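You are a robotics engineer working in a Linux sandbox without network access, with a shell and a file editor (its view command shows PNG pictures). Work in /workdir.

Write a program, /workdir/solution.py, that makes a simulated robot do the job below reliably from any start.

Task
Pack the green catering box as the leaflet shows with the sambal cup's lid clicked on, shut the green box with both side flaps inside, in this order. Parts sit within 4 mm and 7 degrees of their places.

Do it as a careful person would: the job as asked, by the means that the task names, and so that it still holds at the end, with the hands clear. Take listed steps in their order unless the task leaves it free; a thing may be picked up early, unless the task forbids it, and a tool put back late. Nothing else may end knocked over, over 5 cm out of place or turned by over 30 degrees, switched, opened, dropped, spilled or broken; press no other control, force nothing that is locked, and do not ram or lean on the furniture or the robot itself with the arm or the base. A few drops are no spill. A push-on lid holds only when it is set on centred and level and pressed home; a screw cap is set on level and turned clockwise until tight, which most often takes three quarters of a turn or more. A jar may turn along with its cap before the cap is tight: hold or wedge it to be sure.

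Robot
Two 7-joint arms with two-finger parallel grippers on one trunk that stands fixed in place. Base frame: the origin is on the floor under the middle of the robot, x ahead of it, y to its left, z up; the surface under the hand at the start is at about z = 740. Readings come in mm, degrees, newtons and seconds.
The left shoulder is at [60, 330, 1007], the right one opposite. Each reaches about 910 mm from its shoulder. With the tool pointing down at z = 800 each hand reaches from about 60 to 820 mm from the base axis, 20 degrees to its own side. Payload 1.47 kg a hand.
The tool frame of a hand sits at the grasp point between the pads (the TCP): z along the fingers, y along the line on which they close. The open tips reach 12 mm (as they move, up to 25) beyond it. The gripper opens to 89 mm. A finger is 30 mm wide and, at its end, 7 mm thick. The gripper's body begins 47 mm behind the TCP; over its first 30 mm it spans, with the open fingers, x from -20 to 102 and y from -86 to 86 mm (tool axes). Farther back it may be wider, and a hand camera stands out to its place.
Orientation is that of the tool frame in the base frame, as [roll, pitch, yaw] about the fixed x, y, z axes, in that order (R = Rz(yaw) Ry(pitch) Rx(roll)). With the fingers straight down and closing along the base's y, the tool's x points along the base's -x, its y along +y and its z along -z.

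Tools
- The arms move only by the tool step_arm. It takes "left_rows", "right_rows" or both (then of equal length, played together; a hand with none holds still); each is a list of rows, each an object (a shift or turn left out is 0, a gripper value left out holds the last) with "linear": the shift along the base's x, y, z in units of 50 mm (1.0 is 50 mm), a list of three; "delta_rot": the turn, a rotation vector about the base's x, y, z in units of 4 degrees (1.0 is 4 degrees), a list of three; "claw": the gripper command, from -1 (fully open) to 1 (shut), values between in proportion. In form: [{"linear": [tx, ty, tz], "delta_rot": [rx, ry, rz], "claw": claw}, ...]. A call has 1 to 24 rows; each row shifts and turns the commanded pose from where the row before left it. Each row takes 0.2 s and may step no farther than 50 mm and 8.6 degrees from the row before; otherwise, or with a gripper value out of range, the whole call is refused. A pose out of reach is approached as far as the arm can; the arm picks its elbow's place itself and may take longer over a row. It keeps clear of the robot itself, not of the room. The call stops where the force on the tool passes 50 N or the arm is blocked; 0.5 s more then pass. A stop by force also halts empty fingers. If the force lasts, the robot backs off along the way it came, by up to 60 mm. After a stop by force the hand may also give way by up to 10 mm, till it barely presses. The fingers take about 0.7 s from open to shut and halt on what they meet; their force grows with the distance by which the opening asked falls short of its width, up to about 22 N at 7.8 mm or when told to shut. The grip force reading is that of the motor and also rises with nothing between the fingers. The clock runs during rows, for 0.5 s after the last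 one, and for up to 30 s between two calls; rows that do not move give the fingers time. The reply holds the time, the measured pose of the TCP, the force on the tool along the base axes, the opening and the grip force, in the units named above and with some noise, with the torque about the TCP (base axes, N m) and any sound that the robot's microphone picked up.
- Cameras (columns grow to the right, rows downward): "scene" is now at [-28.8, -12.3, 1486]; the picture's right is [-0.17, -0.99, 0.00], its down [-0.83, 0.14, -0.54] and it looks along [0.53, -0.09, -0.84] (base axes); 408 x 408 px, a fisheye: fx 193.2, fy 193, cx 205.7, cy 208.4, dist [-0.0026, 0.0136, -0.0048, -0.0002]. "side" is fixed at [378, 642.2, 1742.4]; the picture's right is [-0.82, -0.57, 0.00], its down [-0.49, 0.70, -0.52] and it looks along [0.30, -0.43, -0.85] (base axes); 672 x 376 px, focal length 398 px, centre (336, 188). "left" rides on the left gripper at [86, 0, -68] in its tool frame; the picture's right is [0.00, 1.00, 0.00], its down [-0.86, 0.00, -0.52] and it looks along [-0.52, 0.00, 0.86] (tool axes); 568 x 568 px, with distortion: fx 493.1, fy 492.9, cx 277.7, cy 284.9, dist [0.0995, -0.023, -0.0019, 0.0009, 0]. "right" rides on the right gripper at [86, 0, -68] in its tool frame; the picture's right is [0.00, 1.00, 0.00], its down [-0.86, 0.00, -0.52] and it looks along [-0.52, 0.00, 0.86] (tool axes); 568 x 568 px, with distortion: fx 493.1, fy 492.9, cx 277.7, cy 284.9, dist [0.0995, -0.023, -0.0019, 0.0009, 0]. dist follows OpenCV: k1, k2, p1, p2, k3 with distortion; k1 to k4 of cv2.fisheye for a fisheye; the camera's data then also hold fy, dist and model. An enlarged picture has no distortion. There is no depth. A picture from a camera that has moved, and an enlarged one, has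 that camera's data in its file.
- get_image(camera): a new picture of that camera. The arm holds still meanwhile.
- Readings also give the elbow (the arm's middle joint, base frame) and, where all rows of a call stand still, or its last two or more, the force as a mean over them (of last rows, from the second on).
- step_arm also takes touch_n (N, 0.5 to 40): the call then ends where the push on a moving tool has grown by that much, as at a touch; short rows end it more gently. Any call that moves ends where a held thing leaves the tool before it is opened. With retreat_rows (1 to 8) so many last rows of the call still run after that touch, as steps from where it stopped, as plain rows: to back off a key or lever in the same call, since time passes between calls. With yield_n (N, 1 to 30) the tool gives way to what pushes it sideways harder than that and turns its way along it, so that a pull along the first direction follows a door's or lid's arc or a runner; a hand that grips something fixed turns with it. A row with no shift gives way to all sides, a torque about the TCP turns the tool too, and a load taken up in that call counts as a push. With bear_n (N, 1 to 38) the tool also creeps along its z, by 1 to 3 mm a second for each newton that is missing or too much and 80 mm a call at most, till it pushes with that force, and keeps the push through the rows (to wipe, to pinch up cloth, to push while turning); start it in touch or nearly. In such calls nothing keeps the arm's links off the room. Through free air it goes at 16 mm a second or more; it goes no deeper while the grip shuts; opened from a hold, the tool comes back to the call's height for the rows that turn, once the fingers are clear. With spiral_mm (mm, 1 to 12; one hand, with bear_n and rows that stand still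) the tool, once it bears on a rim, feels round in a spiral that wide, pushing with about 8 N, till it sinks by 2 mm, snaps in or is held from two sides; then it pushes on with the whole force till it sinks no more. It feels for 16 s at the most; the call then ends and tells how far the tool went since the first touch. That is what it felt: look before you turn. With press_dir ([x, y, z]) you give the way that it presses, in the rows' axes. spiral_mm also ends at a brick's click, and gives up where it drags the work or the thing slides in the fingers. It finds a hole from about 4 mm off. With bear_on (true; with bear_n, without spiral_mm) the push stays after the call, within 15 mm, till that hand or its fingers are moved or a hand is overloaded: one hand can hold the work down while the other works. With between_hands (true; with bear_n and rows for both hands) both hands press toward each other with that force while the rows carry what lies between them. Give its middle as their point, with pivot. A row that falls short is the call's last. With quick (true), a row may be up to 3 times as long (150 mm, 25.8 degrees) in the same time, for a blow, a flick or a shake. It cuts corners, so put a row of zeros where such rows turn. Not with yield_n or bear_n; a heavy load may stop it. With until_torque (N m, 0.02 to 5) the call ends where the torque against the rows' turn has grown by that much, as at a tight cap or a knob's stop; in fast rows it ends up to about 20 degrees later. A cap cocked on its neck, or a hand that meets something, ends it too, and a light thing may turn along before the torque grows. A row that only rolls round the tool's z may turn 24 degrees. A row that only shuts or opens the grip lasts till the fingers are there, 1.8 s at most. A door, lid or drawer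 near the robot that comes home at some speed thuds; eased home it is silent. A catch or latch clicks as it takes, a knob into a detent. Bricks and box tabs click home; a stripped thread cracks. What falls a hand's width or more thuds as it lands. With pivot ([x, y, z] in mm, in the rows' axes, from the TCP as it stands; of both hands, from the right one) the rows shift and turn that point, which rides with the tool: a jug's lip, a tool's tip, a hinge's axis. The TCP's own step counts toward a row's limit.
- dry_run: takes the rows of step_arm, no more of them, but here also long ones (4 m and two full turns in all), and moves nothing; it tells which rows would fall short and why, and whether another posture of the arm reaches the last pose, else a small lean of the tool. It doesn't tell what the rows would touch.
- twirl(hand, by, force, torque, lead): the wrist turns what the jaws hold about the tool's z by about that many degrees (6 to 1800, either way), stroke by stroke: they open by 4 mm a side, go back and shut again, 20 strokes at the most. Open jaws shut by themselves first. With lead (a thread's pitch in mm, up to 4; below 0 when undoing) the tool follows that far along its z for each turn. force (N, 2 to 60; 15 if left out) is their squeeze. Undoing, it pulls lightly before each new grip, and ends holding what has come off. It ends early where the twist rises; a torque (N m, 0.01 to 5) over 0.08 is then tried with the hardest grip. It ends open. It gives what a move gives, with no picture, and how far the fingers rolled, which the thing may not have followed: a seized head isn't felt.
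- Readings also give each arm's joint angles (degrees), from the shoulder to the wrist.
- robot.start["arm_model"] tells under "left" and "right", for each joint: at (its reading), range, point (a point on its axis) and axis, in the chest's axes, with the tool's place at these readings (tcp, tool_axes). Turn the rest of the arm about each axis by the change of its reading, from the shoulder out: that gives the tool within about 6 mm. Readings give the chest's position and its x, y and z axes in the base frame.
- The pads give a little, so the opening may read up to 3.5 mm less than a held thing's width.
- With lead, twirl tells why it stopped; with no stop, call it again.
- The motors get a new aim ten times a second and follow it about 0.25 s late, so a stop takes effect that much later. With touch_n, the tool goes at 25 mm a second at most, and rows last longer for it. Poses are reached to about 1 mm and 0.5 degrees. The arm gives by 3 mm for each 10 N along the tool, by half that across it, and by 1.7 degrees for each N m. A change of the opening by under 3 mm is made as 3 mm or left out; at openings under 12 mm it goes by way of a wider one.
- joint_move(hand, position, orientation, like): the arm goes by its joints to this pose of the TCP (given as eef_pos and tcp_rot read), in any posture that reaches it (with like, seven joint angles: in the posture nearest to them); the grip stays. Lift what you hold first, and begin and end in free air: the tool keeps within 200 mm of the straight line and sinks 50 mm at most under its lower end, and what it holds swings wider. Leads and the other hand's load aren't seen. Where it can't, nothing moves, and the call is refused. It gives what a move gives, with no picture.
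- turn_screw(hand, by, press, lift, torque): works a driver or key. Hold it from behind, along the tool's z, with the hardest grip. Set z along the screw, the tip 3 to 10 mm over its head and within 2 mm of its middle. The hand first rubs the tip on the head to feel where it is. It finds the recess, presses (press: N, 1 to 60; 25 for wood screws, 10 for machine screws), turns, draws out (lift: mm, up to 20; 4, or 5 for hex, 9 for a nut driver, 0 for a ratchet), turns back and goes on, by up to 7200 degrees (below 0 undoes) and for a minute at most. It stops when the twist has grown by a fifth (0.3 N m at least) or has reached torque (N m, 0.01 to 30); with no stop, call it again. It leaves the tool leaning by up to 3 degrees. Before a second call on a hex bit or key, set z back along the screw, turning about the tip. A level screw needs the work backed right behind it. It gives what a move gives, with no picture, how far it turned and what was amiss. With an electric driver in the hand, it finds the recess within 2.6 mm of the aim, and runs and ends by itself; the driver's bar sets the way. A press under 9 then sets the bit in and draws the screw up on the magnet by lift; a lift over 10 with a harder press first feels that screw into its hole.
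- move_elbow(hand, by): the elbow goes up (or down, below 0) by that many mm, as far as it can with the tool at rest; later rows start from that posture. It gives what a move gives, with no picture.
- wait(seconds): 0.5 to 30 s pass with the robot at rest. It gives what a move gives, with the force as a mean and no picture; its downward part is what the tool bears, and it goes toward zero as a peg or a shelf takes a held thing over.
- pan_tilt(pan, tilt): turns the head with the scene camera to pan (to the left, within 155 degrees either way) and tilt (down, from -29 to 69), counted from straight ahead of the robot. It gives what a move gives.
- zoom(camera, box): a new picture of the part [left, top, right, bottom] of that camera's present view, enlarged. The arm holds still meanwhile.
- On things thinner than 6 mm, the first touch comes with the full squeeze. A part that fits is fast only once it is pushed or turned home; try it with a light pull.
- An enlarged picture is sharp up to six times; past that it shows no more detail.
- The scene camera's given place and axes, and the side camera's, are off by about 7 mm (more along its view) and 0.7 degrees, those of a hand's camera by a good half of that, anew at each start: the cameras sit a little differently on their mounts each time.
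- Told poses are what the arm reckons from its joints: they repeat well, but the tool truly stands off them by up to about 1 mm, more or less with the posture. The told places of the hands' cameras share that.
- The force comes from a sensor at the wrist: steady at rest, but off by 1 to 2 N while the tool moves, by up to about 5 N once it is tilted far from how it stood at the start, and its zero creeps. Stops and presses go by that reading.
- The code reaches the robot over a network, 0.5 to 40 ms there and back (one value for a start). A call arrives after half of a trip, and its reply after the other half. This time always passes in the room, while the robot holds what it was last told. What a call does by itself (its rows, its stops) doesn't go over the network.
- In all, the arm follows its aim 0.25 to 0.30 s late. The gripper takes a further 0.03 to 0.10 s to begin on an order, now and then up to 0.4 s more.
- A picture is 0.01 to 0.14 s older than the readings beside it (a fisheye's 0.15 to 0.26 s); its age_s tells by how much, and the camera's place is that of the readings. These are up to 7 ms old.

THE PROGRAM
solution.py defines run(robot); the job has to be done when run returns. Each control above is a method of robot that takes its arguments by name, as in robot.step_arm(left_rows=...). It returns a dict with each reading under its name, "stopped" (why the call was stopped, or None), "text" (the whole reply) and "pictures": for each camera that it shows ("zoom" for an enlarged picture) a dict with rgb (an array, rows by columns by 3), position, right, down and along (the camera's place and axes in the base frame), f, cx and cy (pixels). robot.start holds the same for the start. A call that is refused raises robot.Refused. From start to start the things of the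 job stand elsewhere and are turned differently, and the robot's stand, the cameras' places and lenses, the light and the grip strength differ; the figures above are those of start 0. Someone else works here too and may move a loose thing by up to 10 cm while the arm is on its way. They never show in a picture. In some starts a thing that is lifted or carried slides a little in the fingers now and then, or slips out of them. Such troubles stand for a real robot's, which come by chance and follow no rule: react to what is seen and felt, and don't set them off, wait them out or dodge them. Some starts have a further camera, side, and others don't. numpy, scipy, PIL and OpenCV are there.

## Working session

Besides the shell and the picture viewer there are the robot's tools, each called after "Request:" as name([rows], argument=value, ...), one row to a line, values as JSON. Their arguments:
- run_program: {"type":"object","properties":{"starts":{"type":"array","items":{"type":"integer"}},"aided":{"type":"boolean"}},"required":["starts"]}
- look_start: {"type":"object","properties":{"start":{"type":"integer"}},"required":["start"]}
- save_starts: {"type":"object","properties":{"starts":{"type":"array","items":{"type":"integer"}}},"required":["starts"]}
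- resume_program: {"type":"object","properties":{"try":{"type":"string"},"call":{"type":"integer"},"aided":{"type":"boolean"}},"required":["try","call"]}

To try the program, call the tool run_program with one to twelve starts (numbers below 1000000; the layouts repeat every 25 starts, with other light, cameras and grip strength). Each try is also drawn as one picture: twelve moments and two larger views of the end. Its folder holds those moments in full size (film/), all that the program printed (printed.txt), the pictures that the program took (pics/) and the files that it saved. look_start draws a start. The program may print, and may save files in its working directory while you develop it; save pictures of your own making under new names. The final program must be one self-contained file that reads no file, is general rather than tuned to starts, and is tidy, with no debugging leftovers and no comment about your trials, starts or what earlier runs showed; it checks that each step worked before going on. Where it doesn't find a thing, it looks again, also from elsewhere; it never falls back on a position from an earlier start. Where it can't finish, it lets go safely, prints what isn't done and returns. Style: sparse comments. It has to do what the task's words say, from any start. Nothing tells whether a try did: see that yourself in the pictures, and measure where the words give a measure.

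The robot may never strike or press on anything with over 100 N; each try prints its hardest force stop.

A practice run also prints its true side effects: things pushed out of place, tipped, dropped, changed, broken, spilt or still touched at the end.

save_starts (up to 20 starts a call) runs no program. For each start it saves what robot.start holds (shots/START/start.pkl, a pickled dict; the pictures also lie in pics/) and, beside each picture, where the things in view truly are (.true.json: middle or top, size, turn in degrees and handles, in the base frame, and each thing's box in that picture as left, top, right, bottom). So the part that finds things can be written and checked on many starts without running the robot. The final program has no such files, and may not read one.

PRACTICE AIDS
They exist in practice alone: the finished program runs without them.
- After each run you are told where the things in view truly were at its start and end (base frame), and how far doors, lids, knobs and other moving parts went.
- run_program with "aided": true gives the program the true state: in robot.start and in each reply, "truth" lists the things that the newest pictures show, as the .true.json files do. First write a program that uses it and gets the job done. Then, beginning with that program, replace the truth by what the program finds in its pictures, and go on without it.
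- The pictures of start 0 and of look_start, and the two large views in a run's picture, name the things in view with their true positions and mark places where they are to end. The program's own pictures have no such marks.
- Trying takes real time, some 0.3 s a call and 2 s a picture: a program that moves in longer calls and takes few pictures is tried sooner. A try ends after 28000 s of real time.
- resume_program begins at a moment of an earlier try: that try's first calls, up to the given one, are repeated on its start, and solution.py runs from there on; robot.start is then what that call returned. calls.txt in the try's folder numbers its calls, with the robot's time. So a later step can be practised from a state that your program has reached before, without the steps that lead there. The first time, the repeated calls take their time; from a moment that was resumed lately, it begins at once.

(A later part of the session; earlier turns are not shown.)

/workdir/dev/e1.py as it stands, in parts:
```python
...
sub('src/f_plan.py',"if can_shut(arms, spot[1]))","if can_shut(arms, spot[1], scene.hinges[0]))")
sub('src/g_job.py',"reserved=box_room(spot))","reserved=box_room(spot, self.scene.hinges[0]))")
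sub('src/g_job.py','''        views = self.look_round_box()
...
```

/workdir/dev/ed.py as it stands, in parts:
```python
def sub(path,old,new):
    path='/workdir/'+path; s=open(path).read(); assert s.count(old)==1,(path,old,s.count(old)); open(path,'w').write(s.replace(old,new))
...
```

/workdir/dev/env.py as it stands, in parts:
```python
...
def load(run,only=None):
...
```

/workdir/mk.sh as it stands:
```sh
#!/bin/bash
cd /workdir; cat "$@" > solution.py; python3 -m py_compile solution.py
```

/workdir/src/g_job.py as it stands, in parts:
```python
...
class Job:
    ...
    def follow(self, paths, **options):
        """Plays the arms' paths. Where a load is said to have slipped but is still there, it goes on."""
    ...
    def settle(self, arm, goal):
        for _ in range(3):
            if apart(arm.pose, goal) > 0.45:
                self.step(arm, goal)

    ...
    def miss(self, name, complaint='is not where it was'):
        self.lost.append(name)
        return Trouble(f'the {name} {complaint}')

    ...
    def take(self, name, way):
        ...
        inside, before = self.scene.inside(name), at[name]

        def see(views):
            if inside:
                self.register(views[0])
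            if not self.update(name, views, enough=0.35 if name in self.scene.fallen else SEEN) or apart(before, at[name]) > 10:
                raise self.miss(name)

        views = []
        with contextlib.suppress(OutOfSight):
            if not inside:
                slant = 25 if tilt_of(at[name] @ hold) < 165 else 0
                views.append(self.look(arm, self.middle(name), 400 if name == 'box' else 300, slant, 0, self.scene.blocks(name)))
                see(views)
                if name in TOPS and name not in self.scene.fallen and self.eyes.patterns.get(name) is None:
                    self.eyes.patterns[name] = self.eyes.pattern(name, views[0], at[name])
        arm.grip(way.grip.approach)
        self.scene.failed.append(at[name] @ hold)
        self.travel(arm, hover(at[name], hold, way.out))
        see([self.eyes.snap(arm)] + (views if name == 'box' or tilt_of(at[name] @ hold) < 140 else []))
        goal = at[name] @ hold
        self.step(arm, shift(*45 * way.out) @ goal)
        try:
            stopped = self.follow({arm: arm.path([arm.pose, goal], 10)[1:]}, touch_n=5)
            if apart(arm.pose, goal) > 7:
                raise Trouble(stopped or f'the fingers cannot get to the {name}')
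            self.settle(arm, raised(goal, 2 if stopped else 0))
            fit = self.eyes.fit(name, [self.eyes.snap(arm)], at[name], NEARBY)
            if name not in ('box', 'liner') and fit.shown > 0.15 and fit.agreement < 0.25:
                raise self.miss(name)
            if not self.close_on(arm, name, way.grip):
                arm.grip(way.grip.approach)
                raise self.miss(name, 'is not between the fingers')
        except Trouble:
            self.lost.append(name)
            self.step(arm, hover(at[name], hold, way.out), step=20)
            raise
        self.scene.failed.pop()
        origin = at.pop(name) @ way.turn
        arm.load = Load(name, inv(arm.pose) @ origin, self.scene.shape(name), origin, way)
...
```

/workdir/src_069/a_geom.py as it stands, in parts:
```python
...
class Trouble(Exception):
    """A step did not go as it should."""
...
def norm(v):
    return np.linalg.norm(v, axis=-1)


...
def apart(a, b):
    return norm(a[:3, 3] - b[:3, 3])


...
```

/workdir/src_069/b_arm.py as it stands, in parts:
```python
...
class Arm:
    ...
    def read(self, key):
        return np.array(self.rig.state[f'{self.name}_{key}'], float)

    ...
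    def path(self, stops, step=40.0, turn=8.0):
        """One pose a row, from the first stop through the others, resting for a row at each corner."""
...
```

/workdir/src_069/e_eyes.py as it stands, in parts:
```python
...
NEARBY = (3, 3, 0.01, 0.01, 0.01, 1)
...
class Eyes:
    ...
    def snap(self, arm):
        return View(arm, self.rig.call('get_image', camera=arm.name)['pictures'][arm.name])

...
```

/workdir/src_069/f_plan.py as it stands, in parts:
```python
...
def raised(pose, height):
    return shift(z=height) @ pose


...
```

View /tmp/ends069.png

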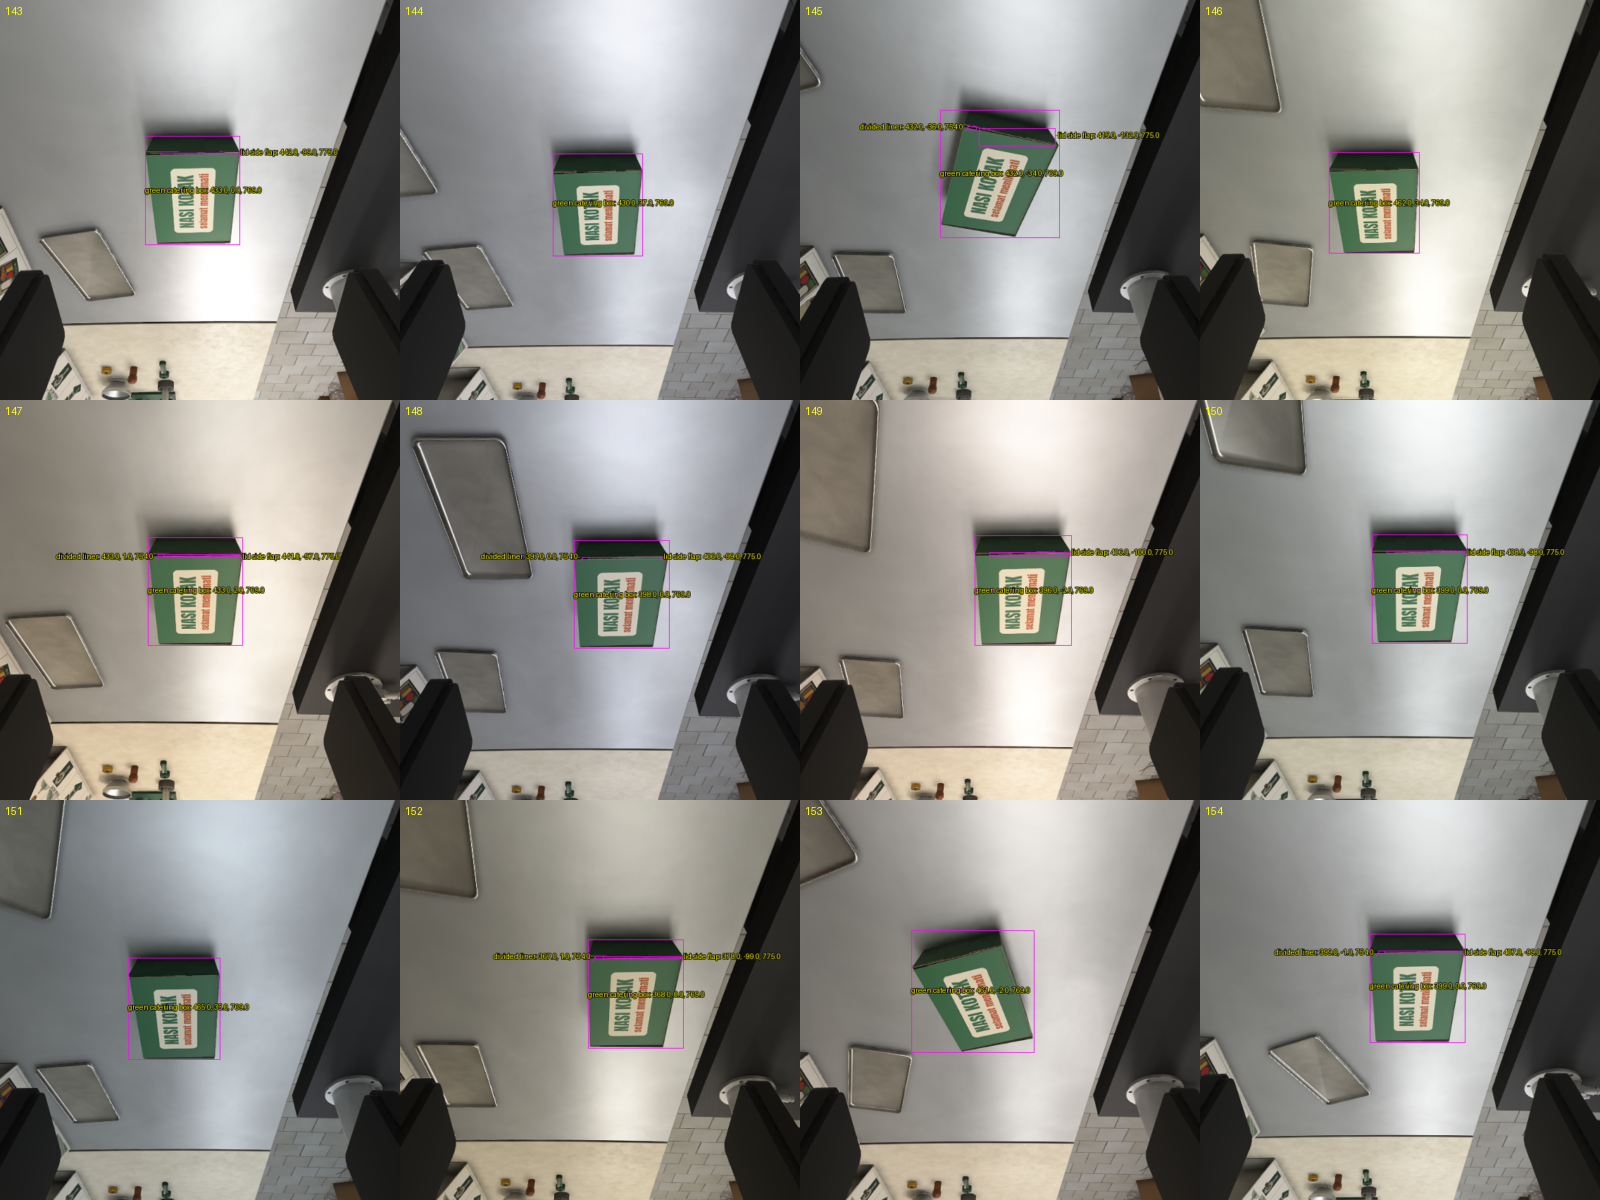

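```bash
cd /workdir; grep -v "s step_arm$\|s get_image$\|s joint_move$\|s wait$" runs/069_start1*/calls.txt | head -30 | cut -c1-200; grep -h "TROUBLE" runs/06[2-7]*/log.txt | sed 's/^\[[0-9 ]*\] //; s/row [0-9]*/row N/; s/(left hand)\|(right hand)//' | cut -c1-90 | sort | uniq -c | sort -rn | head -40
```

```text
     19 TROUBLE in pack the cucumber slipped out of the fingers
     19 TROUBLE in bring the cucumber slipped out of the fingers
     10 TROUBLE in rescue the cucumber slipped out of the fingers
      8 TROUBLE in shut the right hand has no free way
      8 TROUBLE in bend_lid the right hand has no free way
      7 TROUBLE in pack the drumstick is out of reach
      7 TROUBLE in pack the cucumber is out of reach
      6 TROUBLE in bring the tofu slipped out of the fingers
      5 TROUBLE in recover the box is not where it was
      5 TROUBLE in pack stopped in row N : the force on the tool changed by as much as was asked; 
      5 TROUBLE in inspect the box is not where it was
      5 TROUBLE in bring the liner slipped out of the fingers
      4 TROUBLE in take the rice is not where it was
      4 TROUBLE in take stopped in row N : the force on the tool changed by as much as was asked; 
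      4 TROUBLE in pack the rice is not where it was
      4 TROUBLE in pack the liner slipped out of the fingers
      4 TROUBLE in pack the drumstick slipped out of the fingers
      4 TROUBLE in bring the drumstick slipped out of the fingers
      3 TROUBLE in take the cup is not where it was
      3 TROUBLE in set_box the box slipped out of the fingers
      3 TROUBLE in rescue the tofu slipped out of the fingers
      3 TROUBLE in rescue stopped in row N : the force on the tool changed by as much as was asked
      3 TROUBLE in pack the tofu slipped out of the fingers
      3 TROUBLE in pack the tempeh is out of reach
      3 TROUBLE in pack the rice slipped out of the fingers
      3 TROUBLE in pack the cup is not where it was
      3 TROUBLE in bring the rice slipped out of the fingers
      3 TROUBLE in bring the box slipped out of the fingers
      2 TROUBLE in take the liner is not where it was
      2 TROUBLE in rescue the rice is not where it was
      2 TROUBLE in pack the tempeh slipped out of the fingers
      2 TROUBLE in pack the liner is not where it was
      2 TROUBLE in pack the cup slipped out of the fingers
      2 TROUBLE in pack the cap slipped out of the fingers
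      2 TROUBLE in pack the box is not where it was
      2 TROUBLE in bring the tempeh slipped out of the fingers
      2 TROUBLE in bring the cup slipped out of the fingers
      2 TROUBLE in bring the cap slipped out of the fingers
      2 TROUBLE in bring the box is not where it was
      1 TROUBLE in take the tofu is not where it was
```

```bash
cd /workdir; cat runs/069_start143/pics/002_left.json | head -c 600; echo; cat > dev/seq.py <<'E'
import sys,glob,json,os,numpy as np
d=sys.argv[1]; lo,hi=int(sys.argv[2]),int(sys.argv[3])
calls=[l.split() for l in open(d+'/calls.txt')]
pics={int(os.path.basename(f)[:3]):f for f in glob.glob(d+'/pics/*.json') if not os.path.basename(f).startswith('000')}
run=''
for c in calls:
    n=int(c[0])
    if not lo<=n<=hi: continue
    if n in pics:
        j=json.load(open(pics[n])); p=np.array(j['position']); a=np.array(j['along']); t=p+a*(755-p[2])/a[2]
        print(run,'|',n,c[1],os.path.basename(pics[n])[4],'cam',p.round().astype(int),'at',t[:2].round().astype(int)); run=''
    else: run+=c[3][0]
E
for s in 143 145; do echo == $s; python3 dev/seq.py runs/069_start$s 20 190; done
```

```text
{"position": [664.4, 278.9, 1239.8], "right": [-0.001, -1.0, -0.0043], "down": [-0.9986, 0.0011, -0.0523], "along": [0.0523, 0.0043, -0.9986], "f": 493.1, "cx": 277.7, "cy": 284.9, "fy": 492.9, "dist": [0.0995, -0.023, -0.0019, 0.0009, 0], "model": "radial", "age_s": 0.068}
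== 143
g | 21 37.3 r cam [ 682  -16 1217] at [718   2]
jg | 24 41.9 r cam [ 490 -157 1167] at [ 493 -157]
ss | 27 47.0 r cam [ 375 -164  936] at [ 476 -216]
sgsssjs | 35 57.0 r cam [ 376 -164  865] at [ 436 -195]
gssssjs | 43 68.5 r cam [355  88 937] at [378 -22]
jgjgjjgj | 52 85.6 r cam [ 434    1 1147] at [435   1]
jg | 55 95.0 r cam [ 434    1 1147] at [432   2]
j | 57 97.5 r cam [ 432    2 1147] at [434   1]
sjg | 61 101.8 l cam [ 434   -2 1149] at [434  -2]
ss | 64 106.8 l cam [ 435   -1 1148] at [434  -1]
s | 66 108.0 l cam [ 435   -1 1149] at [435   1]
sss | 70 115.6 r cam [ 755  -44 1051] at [754 -44]
sjg | 74 122.2 r cam [822 -67 930] at [763 -55]
ssssss | 81 132.3 r cam [824 -67 858] at [788 -60]
jsgjgjjg | 90 148.3 r cam [442  73 929] at [441  12]
 | 91 151.6 l cam [ 430  409 1214] at [431 -34]
gssgswssjsj | 103 168.2 r cam [ 418  -94 1030] at [414   8]
s | 105 170.2 r cam [ 414    2 1048] at [413   2]
sss | 109 175.6 l cam [ 572  282 1032] at [677 205]
ss | 112 181.0 l cam [669 134 909] at [687 244]
sgj | 116 185.8 l cam [668 134 841] at [679 196]
ssjsssss | 125 199.4 l cam [433 -99 909] at [491  -3]
s | 127 201.7 l cam [434 -99 875] at [479 -24]
sssjsgjgs | 137 218.5 l cam [ 418   92 1033] at [415  -8]
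sg | 140 220.9 l cam [ 414   -3 1049] at [414  -3]
jgssssjsgjgjgjgjjg | 159 251.4 l cam [ 420   94 1032] at [415  -7]
g | 161 261.4 l cam [ 415   -2 1049] at [415  -2]
jgjg | 166 269.1 l cam [ 656  316 1064] at [655 316]
js | 169 272.8 l cam [738 332 919] at [640 314]
gsjgsss | 177 281.5 l cam [ 491  243 1136] at [655 314]
s | 179 282.7 l cam [ 654  314 1175] at [656 314]
s | 181 284.9 l cam [666 411 981] at [674 252]
s | 183 292.3 l cam [534 344 973] at [680 255]
sjs | 187 296.2 l cam [ 627   94 1099] at [676 263]
s | 189 298.3 l cam [ 674  258 1030] at [675 258]
== 145
j | 21 39.0 r cam [ 683  -16 1217] at [719   0]
sjg | 25 43.7 l cam [ 505  -28 1169] at [505 -27]
sss | 29 49.9 l cam [620 -45 938] at [513 -86]
gsssjg | 36 60.6 l cam [620 -44 866] at [555 -69]
sssjjg | 43 74.3 l cam [336 -99 939] at [386   2]
gjgjjsgj | 52 88.8 r cam [ 434  -34 1147] at [433 -34]
j | 54 91.5 r cam [ 434  -34 1147] at [435 -33]
jg | 57 98.7 r cam [ 434  -33 1147] at [434 -33]
jgss | 62 106.6 l cam [ 434  -37 1149] at [434 -38]
s | 64 108.9 l cam [ 434  -36 1148] at [435 -37]
gs | 67 111.2 l cam [ 434  -36 1149] at [434 -36]
ss | 70 116.4 l cam [ 493  236 1054] at [494 235]
sg | 73 121.0 l cam [529 156 913] at [481 238]
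gjgjgjj | 81 135.2 l cam [528 155 841] at [502 200]
jgjgsjg | 89 149.1 l cam [ 410  391 1136] at [492 232]
s | 91 151.9 l cam [ 494  234 1175] at [494 234]
ss | 94 160.0 l cam [ 461  480 1022] at [477 294]
s | 96 160.8 l cam [ 360  459 1012] at [477 295]
gss | 100 165.1 l cam [ 430  113 1022] at [478 294]
ss | 103 169.7 l cam [ 478  294 1131] at [477 293]
j | 105 176.5 l cam [ 519  290 1050] at [478 294]
gjj | 109 181.9 l cam [571 185 913] at [522 266]
sg | 112 186.3 l cam [570 185 841] at [543 229]
jgsss | 118 196.8 l cam [448 107 912] at [424  14]
 | 119 196.8 r cam [ 429 -409 1212] at [430  34]
swssjgsgs | 129 211.3 l cam [ 424   59 1032] at [412 -41]
sjs | 133 217.2 l cam [ 414  -36 1048] at [415 -36]
j | 135 222.6 l cam [ 597  234 1033] at [719 279]
gsj | 139 227.4 l cam [699 198 893] at [735 338]
sjgs | 144 233.1 l cam [700 198 825] at [717 269]
gsssss | 151 240.4 l cam [ 413 -144  893] at [497 -28]
s | 153 242.4 l cam [ 412 -145  859] at [476 -55]
ssjsjg | 160 256.1 l cam [ 424   58 1032] at [413 -44]
gs | 163 258.6 l cam [ 414  -37 1049] at [415 -37]
ssssjs | 170 267.4 l cam [ 723  388 1064] at [722 388]
jg | 173 272.7 l cam [808 383 919] at [710 388]
jsjss | 179 285.7 l cam [808 385 852] at [749 387]
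ssssssss | 188 296.0 l cam [378  35 919] at [474  10]
```

```bash
cd /workdir; export OMP_NUM_THREADS=1; cat > dev/hunts.py <<'E'
import sys,glob,json,os,numpy as np
for d in sys.argv[1:]:
    L=[]
    for f in sorted(glob.glob(d+'/pics/*.json'),key=lambda f:int(os.path.basename(f).split('_')[0])):
        n=int(os.path.basename(f).split('_')[0])
        if n==0: continue
        j=json.load(open(f)); p=np.array(j['position']); a=np.array(j['along']); t=p+a*(755-p[2])/a[2]
        L.append((n,os.path.basename(f).split('_')[1][0],p,t,a))
    for k,(n,h,p,t,a) in enumerate(L):
        if n>22 and k+1<len(L) and abs(np.linalg.norm(p-t)-420)<3 and abs(np.linalg.norm(L[k+1][2]-L[k+1][3])-420)<3:
            print(d,*[f"{m}{g} z{q[2]:.0f} {u[:2].round().astype(int)}" for m,g,q,u,b in L[k-3:k+7]],sep=' | ')
E
python3 dev/hunts.py runs/069_start1*
```

```text
runs/069_start143 | 161l z1049 [415  -2] | 166l z1064 [655 316] | 169l z919 [640 314] | 177l z1136 [655 314] | 179l z1175 [656 314] | 181l z981 [674 252] | 183l z973 [680 255] | 187l z1099 [676 263] | 189l z1030 [675 258] | 193l z1032 [413  -8]
runs/069_start145 | 70l z1054 [494 235] | 73l z913 [481 238] | 81l z841 [502 200] | 89l z1136 [492 232] | 91l z1175 [494 234] | 94l z1022 [477 294] | 96l z1012 [477 295] | 100l z1022 [478 294] | 103l z1131 [477 293] | 105l z1050 [478 294]
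runs/069_start146 | 72l z1054 [426 328] | 76l z912 [414 329] | 83l z845 [444 299] | 91l z1136 [427 326] | 94l z1176 [426 326] | 96l z1022 [481 298] | 98l z1012 [481 298] | 102l z1023 [480 300] | 104l z1131 [481 299] | 107l z1050 [482 298]
runs/069_start146 | 173l z1064 [708 358] | 176l z919 [695 361] | 183l z851 [735 353] | 190l z1136 [708 359] | 193l z1175 [707 358] | 195l z982 [701 341] | 197l z974 [704 343] | 201l z1072 [699 353] | 206l z1030 [698 347] | 211l z1032 [444  29]
runs/069_start146 | 362r z918 [ 639 -256] | 365r z850 [ 679 -261] | 371r z917 [ 638 -255] | 375r z1135 [ 649 -258] | 377r z1174 [ 649 -257] | 379r z1007 [ 651 -256] | 381r z958 [ 651 -257] | 385r z966 [ 650 -254] | 387r z1012 [ 649 -255] | 389r z1030 [446  37]
runs/069_start147 | 91l z1148 [436   0] | 94l z1050 [481 300] | 97l z913 [472 308] | 105l z1137 [480 299] | 108l z1176 [482 300] | 110l z1022 [458 371] | 112l z1012 [458 370] | 115l z1063 [458 371] | 117l z1078 [460 371] | 120l z1053 [460 371]
runs/069_start147 | 152l z1032 [734 159] | 155l z908 [748 197] | 162l z840 [736 150] | 170l z1136 [733 160] | 172l z1176 [733 161] | 174l z998 [729 161] | 176l z989 [733 161] | 180l z1034 [730 169] | 182l z1050 [729 164] | 187l z1032 [414  -6]
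runs/069_start148 | 396r z1059 [ 609 -201] | 399r z923 [ 592 -202] | 402r z855 [ 633 -198] | 408r z1135 [ 608 -200] | 411r z1174 [ 608 -199] | 418r z1080 [ 633 -200] | 421r z956 [ 633 -195] | 423r z963 [ 633 -195] | 425r z1009 [ 632 -196] | 428r z1030 [379   6]
runs/069_start148 | 435r z1059 [ 631 -197] | 438r z922 [ 616 -200] | 444r z854 [ 657 -195] | 450r z1135 [ 632 -196] | 452r z1174 [ 632 -198] | 454r z996 [ 690 -187] | 458r z956 [ 691 -184] | 460r z964 [ 692 -184] | 462r z1009 [ 689 -185] | 466r z1031 [379   5]
runs/069_start148 | 475r z897 [ 692 -188] | 481r z841 [ 727 -184] | 487r z915 [ 735 -180] | 497r z1135 [ 720 -179] | 499r z1174 [ 723 -180] | 501r z1008 [ 723 -188] | 504r z958 [ 724 -180] | 506r z966 [ 724 -180] | 509r z1011 [ 722 -184] | 511r z1022 [ 718 -180]
runs/069_start148 | 514r z852 [ 721 -242] | 520r z791 [ 722 -132] | 530r z939 [ 750 -412] | 538r z1135 [ 720 -360] | 540r z1175 [ 722 -359] | 542r z962 [ 720 -358] | 545r z994 [ 723 -358] | 547r z1003 [ 720 -356] | 549r z1007 [ 720 -356] | 551r z1055 [ 719 -357]
runs/069_start149 | 344l z1046 [379   0] | 347r z1058 [ 646 -256] | 350r z922 [ 629 -252] | 356r z1135 [ 644 -254] | 358r z1174 [ 645 -256] | 360r z1080 [ 663 -232] | 364r z956 [ 664 -228] | 366r z964 [ 665 -228] | 368r z1009 [ 662 -229] | 371r z1031 [380   3]
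runs/069_start151 | 65r z1148 [467  37] | 69l z1053 [415 288] | 73l z912 [407 279] | 81l z1136 [414 288] | 84l z1175 [415 290] | 86l z1022 [471 242] | 89l z1012 [472 242] | 93l z1022 [471 242] | 95l z1131 [473 240] | 98l z1050 [473 241]
runs/069_start154 | 88r z942 [ 623 -108] | 100r z1052 [ 602 -119] | 104r z910 [ 601 -129] | 112r z1134 [ 602 -116] | 115r z1173 [ 600 -118] | 117r z1142 [ 543 -189] | 119r z1056 [ 542 -189] | 123r z1076 [ 543 -190] | 125r z1079 [ 544 -189] | 128r z1052 [ 544 -190]
```

```bash
cd /workdir; for f in runs/06[2-7]*/log.txt; do grep -B4 "TROUBLE in take" $f | grep "MOVED\|TROUBLE in take\|STOP\|fit" | cut -c1-150 | sed "s|^|${f:5:12} |"; done | head -90
```

```text
062_start102 [205 314]   fit cup [54] 0.65 moved 2.3 err [2.9 0.3 0. ]  
062_start102 [206 315]   MOVED cup [537.0, -82.0, 755.0] -> [513.0, -33.0, 755.0] 154.0 0 pack/take
062_start102 [207 318] STOP step_arm stopped in row 7 (right hand): the force on the tool changed by as much as was asked; the commanded pose now lies on the row's
062_start102 [209 319]   fit cup [55] 0.04 moved 0.1 err [ 30.6 -49.3   0. ]  
062_start102 [210 321] TROUBLE in take the cup is not where it was
062_start106 [360 529]   fit tempeh [83] 0.86 moved 0.5 err [-0.8 -1.3  0. ] 0.2 
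062_start106 [363 532]   fit tempeh [84] 0.86 moved 0.6 err [-0.8 -1.9  0. ] 0.3 
062_start106 [364 533]   MOVED tempeh [660.0, -461.0, 760.0] -> [671.0, -407.0, 760.0] -91.0 0 pack/take
062_start106 [366 536]   fit tempeh [85] 0.04 moved 1.9 err [-54.2   5.8  -0. ] -0.7 
062_start106 [367 538] TROUBLE in take the tempeh is not where it was
062_start109 [373 593]   fit cup [103] 0.98 moved 0.3 err [-1.3  0.2 -0. ]  
062_start109 [376 595]   fit cup [104] 0.89 moved 0.4 err [-1.5  0.5 -0. ]  
062_start109 [377 597]   MOVED cup [771.0, -80.0, 755.0] -> [826.0, -67.0, 755.0] 74.0 0 pack/take
062_start109 [379 599]   fit cup [105] 0.02 moved 0.6 err [-57.1  -9.6  -0. ]  
062_start109 [380 601] TROUBLE in take the cup is not where it was
063_start110 [645 1342]   fit rice [230] 0.49 moved 1.3 err [ 346.8 -160.4    1.1] 79.2 
063_start110 [649 1347]   fit rice [231] 0.16 moved 1.9 err [ 351.6 -154.1    1.1] 77.9 
063_start110 [649 1347] TROUBLE in take the rice is not where it was
063_start117 [63 114]   fit liner [21] 0.86 moved 0.6 err [-0.2  0.3 -0. ] 0.5 
063_start117 [64 115]   MOVED liner [424.0, 204.0, 753.0] -> [494.0, 202.0, 753.0] -125.0 0 pack/take
063_start117 [65 118]   MOVED liner [494.0, 202.0, 753.0] -> [509.0, 201.0, 753.0] -124.0 0 pack/take
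063_start117 [65 118] STOP step_arm stopped in row 5 (left hand): the force on the tool changed by as much as was asked; the commanded pose now lies on the row's l
063_start117 [66 119] TROUBLE in take stopped in row 5 (left hand): the force on the tool changed by as much as was asked; the commanded pose now lies on the row's
065_start121 [190 312]   fit rice [45] 0.86 moved 1.6 err [-0.6 -1.2 -0. ] -0.5 
065_start121 [192 315]   MOVED rice [706.0, 358.0, 764.0] -> [705.0, 299.0, 764.0] -105.0 0 pack/take
065_start121 [193 315]   fit rice [46] 0.35 moved 4.0 err [57.1 14.9 -0. ] 2.2 
065_start121 [193 315] TROUBLE in take the rice is not where it was
065_start124 [251 563]   fit rice [91] 0.49 moved 0.4 err [112.4 -70.6   7.6] -81.0 
065_start124 [251 563] TROUBLE in take the rice is not where it was
065_start124 [329 693]   fit cup [112] 0.96 moved 0.2 err [-0.4  0.3  0. ]  
065_start124 [332 696]   fit cup [113] 0.82 moved 0.7 err [ 0.1 -0.2  0. ]  
065_start124 [333 697]   MOVED cup [644.0, -19.0, 755.0] -> [571.0, -28.0, 755.0] -118.0 0 pack/take
065_start124 [335 700]   fit cup [114] 0.04 moved 1.3 err [70.1 18.4  0. ]  
065_start124 [336 702] TROUBLE in take the cup is not where it was
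066_start4/l [22 46]   fit tofu [9] 0.73 moved 0.7 err [ 0.  -0.1 -0.1] -0.1 
066_start4/l [25 56]   MOVED tofu [770.0, -274.0, 758.0] -> [752.0, -298.0, 758.0] -97.0 0 rescue/take
066_start4/l [26 56]   fit tofu [10] 0.05 moved 1.8 err [ 30.1 -10.2  -0.1] -10.6 
066_start4/l [26 56] TROUBLE in take the tofu is not where it was
067_start130 [81 141]   fit liner [26] 0.91 moved 0.5 err [-0.1 -0.5 -0. ] 0.1 
067_start130 [83 144]   MOVED liner [360.0, 240.0, 753.0] -> [427.0, 253.0, 753.0] -135.0 0 pack/take
067_start130 [84 144]   fit liner [27] 0.22 moved 1.9 err [ 63.6 -40.5  -0. ] -0.0 
067_start130 [84 144] TROUBLE in take the liner is not where it was
067_start132 [128 199]   fit rice [38] 0.88 moved 2.9 err [ 0.2 -0.1  0. ] -0.6 
067_start132 [131 201]   fit rice [39] 0.83 moved 1.0 err [-0.2 -1.  -0. ] -0.4 
067_start132 [132 202]   MOVED rice [718.0, 375.0, 764.0] -> [709.0, 317.0, 764.0] -85.0 0 pack/take
067_start132 [133 204] STOP step_arm stopped in row 4 (left hand): the force on the tool changed by as much as was asked; the commanded pose now lies on the row's 
067_start132 [134 206] TROUBLE in take stopped in row 4 (left hand): the force on the tool changed by as much as was asked; the commanded pose now lies on the row'
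067_start133 [684 1051]   fit cucumber [179] 0.72 moved 0.6 err [0.4 0.4 1.3] 0.4 
067_start133 [688 1058]   fit cucumber [180] 0.61 moved 1.8 err [-1.4  0.5  1.3] -1.0 
067_start133 [690 1060] STOP step_arm stopped in row 3 (right hand): the force on the tool changed by as much as was asked; the commanded pose now lies on the row'
067_start133 [691 1062] TROUBLE in take stopped in row 3 (right hand): the force on the tool changed by as much as was asked; the commanded pose now lies on the ro
067_start133 [750 1189]   fit box [207] 0.58 moved 1.6 err [-0.1 -1.9 -0.5] -0.1 [129.4  -0.2  -1.8]
067_start133 [750 1189]   fit cucumber [207] 0.74 moved 3.1 err [ 0.8 -4.2  1.4] -4.6 
067_start133 [752 1193] STOP step_arm stopped in row 5 (right hand): the force on the tool changed by as much as was asked; the commanded pose now lies on the row'
067_start133 [753 1194] TROUBLE in take stopped in row 5 (right hand): the force on the tool changed by as much as was asked; the commanded pose now lies on the ro
067_start134 [170 270]   fit rice [43] 0.75 moved 1.0 err [-0.1 -1.   0. ] 0.0 
067_start134 [171 271]   MOVED rice [727.0, 370.0, 764.0] -> [743.0, 282.0, 764.0] -89.0 0 pack/take
067_start134 [172 273]   MOVED rice [743.0, 282.0, 764.0] -> [745.0, 274.0, 764.0] -89.0 0 pack/take
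067_start134 [176 277]   fit rice [44] 0.15 moved 1.9 err [97.5 15.2  0. ] 1.0 
067_start134 [177 279] TROUBLE in take the rice is not where it was
067_start139 [101 176]   fit box [30, 31, 32, 33] 0.07 moved 9.8 err [-207.1   13.9   -0.5] 38.2 [135.2   0.    0.4]
067_start139 [105 192]   fit liner [34] 0.06 moved 3.9 err [-54.7 -67.2  -0. ] 0.2 
067_start139 [105 192] TROUBLE in take the liner is not where it was
```

```bash
cd /workdir; export OMP_NUM_THREADS=1 OPENBLAS_NUM_THREADS=1; python3 - <<'E'
exec(open('dev/ed.py').read())
sub('src/g_job.py',"""        views = []
        with contextlib.suppress(OutOfSight):
            if not inside:""","""        def glance():
            fit = self.eyes.fit(name, [self.eyes.snap(arm)], at[name], NEARBY)
            if fit.shown > 0.15 and fit.agreement < 0.25:
                raise self.miss(name)

        views = []
        with contextlib.suppress(OutOfSight):
            if not inside:""")
sub('src/g_job.py',"""        try:
            stopped = self.follow({arm: arm.path([arm.pose, goal], 10)[1:]}, touch_n=5)
            if apart(arm.pose, goal) > 7:
                raise Trouble(stopped or f'the fingers cannot get to the {name}')
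            self.settle(arm, raised(goal, 2 if stopped else 0))
            fit = self.eyes.fit(name, [self.eyes.snap(arm)], at[name], NEARBY)
            if name not in ('box', 'liner') and fit.shown > 0.15 and fit.agreement < 0.25:
                raise self.miss(name)
""","""        try:
            if name != 'box':
                glance()
            stopped = self.follow({arm: arm.path([arm.pose, goal], 10)[1:]}, touch_n=5)
            if apart(arm.pose, goal) > 7:
                raise Trouble(f'the fingers cannot get to the {name}')
            self.settle(arm, raised(goal, 2 if stopped else 0))
            if name not in ('box', 'liner'):
                glance()
""")
E
cat src/e_eyes.py
```

```text
# ---------------------------------------------------------------- finding the things

CELL = 3.0
GRID = np.stack(np.meshgrid(np.arange(255, 920, CELL), np.arange(-590, 600, CELL), indexing='ij'), -1)


def form(name, pose, hinges):
    return [apply(pose, part) for part in (box_form(*hinges) if name == 'box' else SAMBAL if name == 'cup' else FORMS[name])]


def plan_view(views, height, cover):
    """What each view shows of a level plane: the cells that it sees, and their colours."""
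    points = np.c_[GRID.reshape(-1, 2), np.full(GRID.size // 2, height)]
    layers = []
    for view in views:
        pixels = view.project(points)
        cells = np.nonzero(view.framed(pixels))[0]
        cells = cells[~hidden(view.fingers() + cover, points[cells], view.camera[:3, 3])]
        if len(cells):
            layers.append((cells, view.colour(np.resize(pixels[cells], (len(cells) // 500 + 1, 500, 2))).reshape(-1, 3)[:len(cells)]))
    return layers


def candidates(name, half, layers, allowed, contents=()):
    """Where a thing's colours fill its footprint but not the ground round it: (score, x, y, yaw)."""
    like, seen, light = np.zeros((3, *GRID.shape[:2]), np.float32)
    for cells, colours in layers:
        like.flat[cells] += np.max([likeness(tone, colours) for tone in (name, *contents)], 0)
        light.flat[cells] = np.minimum(colours[:, 1], np.where(seen.flat[cells], light.flat[cells], np.inf))
        seen.flat[cells] += 1
    like, seen = like / np.maximum(seen, 1), np.minimum(seen, 1)
    if name in PALE:  # the steel dishes have this hue too, but are not light from every side
        around = cv2.GaussianBlur(light, (0, 0), 30 / CELL) / (cv2.GaussianBlur(seen, (0, 0), 30 / CELL) + 1e-6)
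        like *= np.clip((light / (around + 1e-6) - 1) / 0.12, 0, 1)
    span = CELL * np.arange(-(norm(half) + 25) // CELL, (norm(half) + 25) // CELL + 2)
    patch = np.stack(np.meshgrid(span, span, indexing='ij'), -1)

    def mean(mask):
        mask = (mask / mask.sum()).astype(np.float32)
        return cv2.filter2D(like, -1, mask, borderType=0) / np.maximum(cv2.filter2D(seen, -1, mask, borderType=0), 0.5)

    yaws = [0] if name in ROUND else np.arange(0, 180, 10)
    scores = []
    for yaw in yaws:
        beyond = norm(patch) - half[0] if name in ROUND else (np.abs(patch @ rz(yaw)[:2, :2]) - half).max(-1)
        scores.append(mean(beyond < -3) - mean((beyond > 5) & (beyond < 20)))
    best, turn = np.max(scores, 0) * allowed, np.argmax(scores, 0)
    found = []
    while len(found) < 4 and best.max() > 0.1:
        cell = np.unravel_index(best.argmax(), best.shape)
        found.append((best[cell], *GRID[cell], yaws[turn[cell]]))
        best[norm(GRID - GRID[cell]) < max(25, 0.6 * half.min())] = 0
    return found


# How far a fit may stray from its guess, along and about three axes.
UPRIGHT = (30, 30, 0.01, 0.01, 0.01, 20)
ANY_LEVEL = (30, 30, 2, 0.01, 0.01, 20)
NEARBY = (3, 3, 0.01, 0.01, 0.01, 1)
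SLIGHT = (2, 2, 2, 0.01, 0.01, 0.5)
ANY_WAY = (10, 10, 10, 18, 18, 12)
BETWEEN_PADS = (6, 0.5, 3, 0.3, 5, 0.5)
ALONG_PADS = (3, 0.5, 0.01, 0.01, 0.01, 0.01)

Fit = collections.namedtuple('Fit', 'agreement shown pose hinges')
NO_FIT = Fit(0.0, 0.0, None, None)


class Eyes:
    def __init__(self, rig, scene):
        self.rig, self.scene, self.patterns = rig, scene, {}

    def snap(self, arm):
        return View(arm, self.rig.call('get_image', camera=arm.name)['pictures'][arm.name])

    def cover(self, name, view):
        load = carried(view.tool @ view.load.pose, view.load.shape) if view.load and view.load.name != name else []
        return view.fingers() + view.near + load + self.scene.blocks(name)

    def balance(self, views):
        for arm in self.rig.arms:
            pixels = np.concatenate([v.raw[:350:4, ::4].reshape(-1, 3) for v in views if v.arm is arm]) + 1
            arm.grey = (np.median(pixels / pixels[:, 1:2], 0) * np.median(pixels[:, 1])).astype(np.float32)

    def calibrate(self, views, sightings):
        """Finds how the cameras sit on the hands, from the fingers and from things seen from several sides."""
        def camera(view, values):
            return nudged(view.tool @ view.arm.told_mount, values[3 - 3 * view.arm.side:])

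        def pads(view):
            return lambda values: (camera(view, values), [apply(view.tool, part) for part in pad_form(view.width)])

        def placed(name, values):
            x, y, yaw = values[13 + 3 * list(sightings).index(name):][:3]
            return self.scene.at[name] @ shift(x, y) @ rz(yaw)

        def thing(view, name):
            return lambda values: (camera(view, values), form(name, placed(name, values), self.scene.hinges + (values[12], 0, 0)))

        terms = [(view, 'fingers', carried(view.tool, finger_blocks(view.width)[1::5]), pads(view)) for view in views]
        terms += [(view, name, self.cover(name, view), thing(view, name)) for name in sightings
                  for view in sightings[name] if view.framed(view.project(self.scene.at[name][:3, 3]), -60)]
        start = np.zeros(13 + 3 * len(sightings))
        for arm in self.rig.arms:
            offset = inv(arm.told_mount) @ arm.mount
            start[3 - 3 * arm.side:][:6] = *offset[:3, 3], *turn_between(np.eye(4), offset)
        if sightings:
            values = adjust(terms, start, [4, 4, 6, 0.7, 0.7, 0.7] * 2 + [3] + [4, 4, 2] * len(sightings), (10, 5, 3, 3))[0]
        else:
            values = adjust(terms, start, [3, 3, 5, 0.3, 0.3, 0.3] * 2 + [1], (45, 30, 15, 6, 3, 3))[0]
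        for arm in self.rig.arms:
            arm.mount = nudged(arm.told_mount, values[3 - 3 * arm.side:])
        self.scene.at.update({name: placed(name, values) for name in sightings})

    def terms(self, name, view, guess, hinges, motion):
        """The outlines that a view should show of a thing, when motion(values) has moved it from guess."""
        def model(parts):
            return lambda values: (view.camera, [apply(motion(values) @ guess, part) for part in parts])

        def box(values):
            return view.camera, form('box', motion(values) @ guess, hinges + values[6:])

        cover = self.cover(name, view)
        if not view.framed(view.project(guess[:3, 3]), -250):
            return []
        if name == 'liner':
            boxed = 'box' in self.scene.at and apart(guess, self.scene.at['box']) < 30
            walls = wall_form(apply(inv(guess), view.camera[:3, 3]))
            return [(view, name, cover, model([FORMS[name][0][1::2]] if boxed else FORMS[name])),
                    (view, 'walls', cover + carried(guess, solid(name)[1:]), model(walls))]
        if name == 'cup':
            facing = unit(apply(inv(guess), view.camera[:3, 3]) - (0, 0, 15))[2]
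            parts = [(name, SAMBAL, facing > 0.3), ('plastic', [BASE], facing < -0.3),
                     ('plastic', FORMS[name], facing < 0.3 or tilt_of(guess) > 40)]
            return [(view, tone, cover, model(part)) for tone, part, shown in parts if shown]
        return [(view, name, cover, box if name == 'box' else model(FORMS[name]))]

    def fit(self, name, views, guess, spread=UPRIGHT, reaches=(12, 5, 3, 3), axes=np.eye(4), riders=(), hinges=None):
        """The pose near guess that suits the views best. Riders move along with the thing and count with it."""
        frame, hinges = shift(*(middle(name, guess) - axes[:3, 3])) @ axes, self.scene.hinges if hinges is None else hinges

        def motion(values):
            return nudged(frame, values) @ inv(frame)

        group = {name: guess, **{rider: self.scene.at[rider] for rider in riders}}
        terms = [term for view in views for thing, pose in group.items()
                 for term in self.terms(thing, view, pose, hinges, motion)]
        if name == 'box':
            spread, reaches = [*spread, 6, 5, 5], (24, *reaches)
        values, agreement, shown = adjust(terms, np.zeros(len(spread)), spread, reaches)
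        return Fit(agreement, shown, motion(values) @ guess, hinges + values[6:] if name == 'box' else None)

    def fit_box(self, views, guess):
        """As fit, but the lid and the flaps may have turned a long way."""
        folds = self.scene.hinges * (1, *[max(self.scene.hinges[1:]) > 20] * 2)
        best = self.fit('box', views, guess, hinges=folds)
        for hinge, angles in enumerate([range(0, 137, 8), (0, 26, SPRUNG), (0, 26, SPRUNG)]):
            if hinge == 0 or folds[1:].any() and best.hinges[0] > ALMOST_IN:
                starts = [np.where(np.arange(3) == hinge, angle, best.hinges if hinge else folds) for angle in angles]
                best = max(best, *(self.fit('box', views, guess, hinges=start) for start in starts), key=lambda fit: fit.agreement)
        return best

    def search(self, name, views, rests=(np.eye(4),), floor=TABLE, allowed=True):
        """Where the views show a thing, lying in one of these ways; the plainest first."""
        fits, big = [NO_FIT], name in ('box', 'liner')
        for rest in rests:
            size = np.abs(rest[:3, :3]).round() @ SIZE[name]
            tone = 'plastic' if name == 'cup' and tilt_of(rest) > 40 else name
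            layers = plan_view(views, floor + (55 if name == 'box' else min(20, size[2])), self.scene.blocks(name, *ORDER))
            for score, x, y, yaw in candidates(tone, size[:2] / 2, layers, allowed, self.scene.contents() * (name == 'box')):
                for turn in (0, 180) if big or name == 'drumstick' or tone != name else (-12, 12) if name == 'rice' else (0,):
                    guess = shift(x, y, floor) @ rz(yaw + turn) @ shift(*-middle(name, rest)[:2]) @ rest
                    guess = guess if big else laid(name, guess, floor + 4 * (name in FOODS))
                    fit = self.fit(name, views, guess, ANY_LEVEL if name in self.scene.at and not big else UPRIGHT,
                                   (40, 25, 12, 5, 3) if name == 'box' else (16, 8, 4, 3))
                    plain = min(1, score / (0.45 if big or name in self.scene.fallen else 0.7)) * min(1, fit.shown / 0.6)
                    fits.append(fit._replace(agreement=fit.agreement * plain))
        return sorted(fits, key=lambda fit: -fit.agreement)

    def judge(self, name, views, pose):
        """How well a pose suits the views, each of which may be off by a little."""
        fits = [self.fit(name, [view], pose, SLIGHT, (5, 3, 3)) for view in views]
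        return sum(fit.agreement * fit.shown for fit in fits) / max(sum(fit.shown for fit in fits), 1.2)

    def locate(self, name, views, point):
        """How a thing near point lies, be it on its side or propped up on something."""
        rests, near = [np.eye(4)] + LYING.get(name, []), norm(GRID - point[:2]) < 45
        found = [fit for rest in rests for floor in (TABLE, TABLE + 22)
                 for fit in self.search(name, views, [rest], floor, near)[:2] if fit.pose is not None]
        fits, floors = [NO_FIT], self.scene.floors(name, point)
        for fit in found:
            for resting in (laid(name, fit.pose, floor) for floor in floors):
                if fit.pose[2, 3] < resting[2, 3] + 9:
                    pose = self.fit(name, views, resting).pose
                    fits.append(fit._replace(pose=pose, agreement=self.judge(name, views, pose) + 0.02 * (tilt_of(pose) < 1)))
            spread = np.array(ANY_WAY) * (1, 1, 1, name != 'cucumber' or 1e-3, 1, 1)
            pose = self.fit(name, views, fit.pose, spread, (16, 10, 5, 3, 3), rz(yaw_of(fit.pose))).pose
            aloft = pose[2, 3] - laid(name, pose, max(floors))[2, 3]
            if aloft > 4 or aloft > -8 and norm(turn_between(fit.pose, pose)[:2]) > 10:
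                fits.append(fit._replace(pose=pose, agreement=self.judge(name, views, pose) - 0.07))
        return max(fits, key=lambda fit: fit.agreement)

    def locate_box(self, views, point):
        guesses = [fit.pose for fit in self.search('box', views, allowed=norm(GRID - point[:2]) < 150)[:2]] + [self.scene.at.get('box')]
        fits = [NO_FIT] + [self.fit_box(views, pose) for pose in guesses if pose is not None]
        return max((fit._replace(agreement=fit.agreement * min(1, fit.shown / 0.7)) for fit in fits), key=lambda fit: fit.agreement)

    def pattern(self, name, view, pose, margin=-1):
        """The fine pattern on a thing's top, if the view shows that well."""
        frame, (x, y, z) = self.fit(name, [view], pose, SLIGHT, (5, 3, 3)).pose @ TOPS[name][0], TOPS[name][1]
        xs, ys = (np.arange(-half - margin, half + margin + 0.1, 0.5) for half in (x, y))
        points, eye = apply(frame, corners(xs, ys, (z,))), view.camera[:3, 3]
        if (unit(eye - points.mean(0)) @ frame[:3, 2] < 0.28 or not view.framed(view.project(points)).all()
                or hidden(self.cover(name, view), points[::7], eye).mean() > 0.15):
            return None
        light = np.log(view.colour(view.project(points).reshape(len(xs), -1, 2))[..., :2].mean(-1) + 0.03)
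        return cv2.GaussianBlur(light, (0, 0), 1) - cv2.GaussianBlur(light, (0, 0), 5)

    def top_side(self, name, views, pose):
        """The pose, or the same turned over: whichever has its top where the known pattern is."""
        def merit(pose):
            seen = [self.pattern(name, view, pose, 2) for view in views]
            matches = [cv2.matchTemplate(patch, known[::way, ::way].copy(), cv2.TM_CCOEFF_NORMED).max() - 0.42
                       for patch in seen if patch is not None for way in (1, -1)]
            return max(matches, default=0) + 0.04 * pose[:3, 2] @ self.scene.at[name][:3, 2]

        known = self.patterns.get(name)
        return pose if known is None else max((pose, pose @ TOPS[name][0] @ rx(180) @ inv(TOPS[name][0])), key=merit)

    def hollow_up(self, views, pose):
        """How plainly the views show the inside of the cap, were it to lie upside down."""
        found = []
        for view in views:
            rings = [apply(self.fit('cap', [view], pose, NEARBY).pose @ shift(z=10) @ ry(180), part) for part in HOLLOW]
            a, b, share, normals = view.outline(rings, 3, common=True)
            spots = np.vstack(rings)[a] + share * (np.vstack(rings)[b] - np.vstack(rings)[a])
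            deep = (a >= len(rings[0])) & ~hidden(self.cover('cap', view), spots, view.camera[:3, 3])
            if deep.sum() > 10:
                found.append(np.median(view.edges('cap', view.project(spots[deep]), normals[deep], 2)[0].max(1)))
        return found
```

```bash
cd /workdir; ./mk.sh src/*.py; rm -rf src_070; cp -r src src_070; diff solution_069.py solution.py
```

```text
1701a1702,1706
>         def glance():
>             fit = self.eyes.fit(name, [self.eyes.snap(arm)], at[name], NEARBY)
>             if fit.shown > 0.15 and fit.agreement < 0.25:
>                 raise self.miss(name)
> 
1716a1722,1723
>             if name != 'box':
>                 glance()
1719c1726
<                 raise Trouble(stopped or f'the fingers cannot get to the {name}')
---
>                 raise Trouble(f'the fingers cannot get to the {name}')
1721,1723c1728,1729
<             fit = self.eyes.fit(name, [self.eyes.snap(arm)], at[name], NEARBY)
<             if name not in ('box', 'liner') and fit.shown > 0.15 and fit.agreement < 0.25:
<                 raise self.miss(name)
---
>             if name not in ('box', 'liner'):
>                 glance()
```

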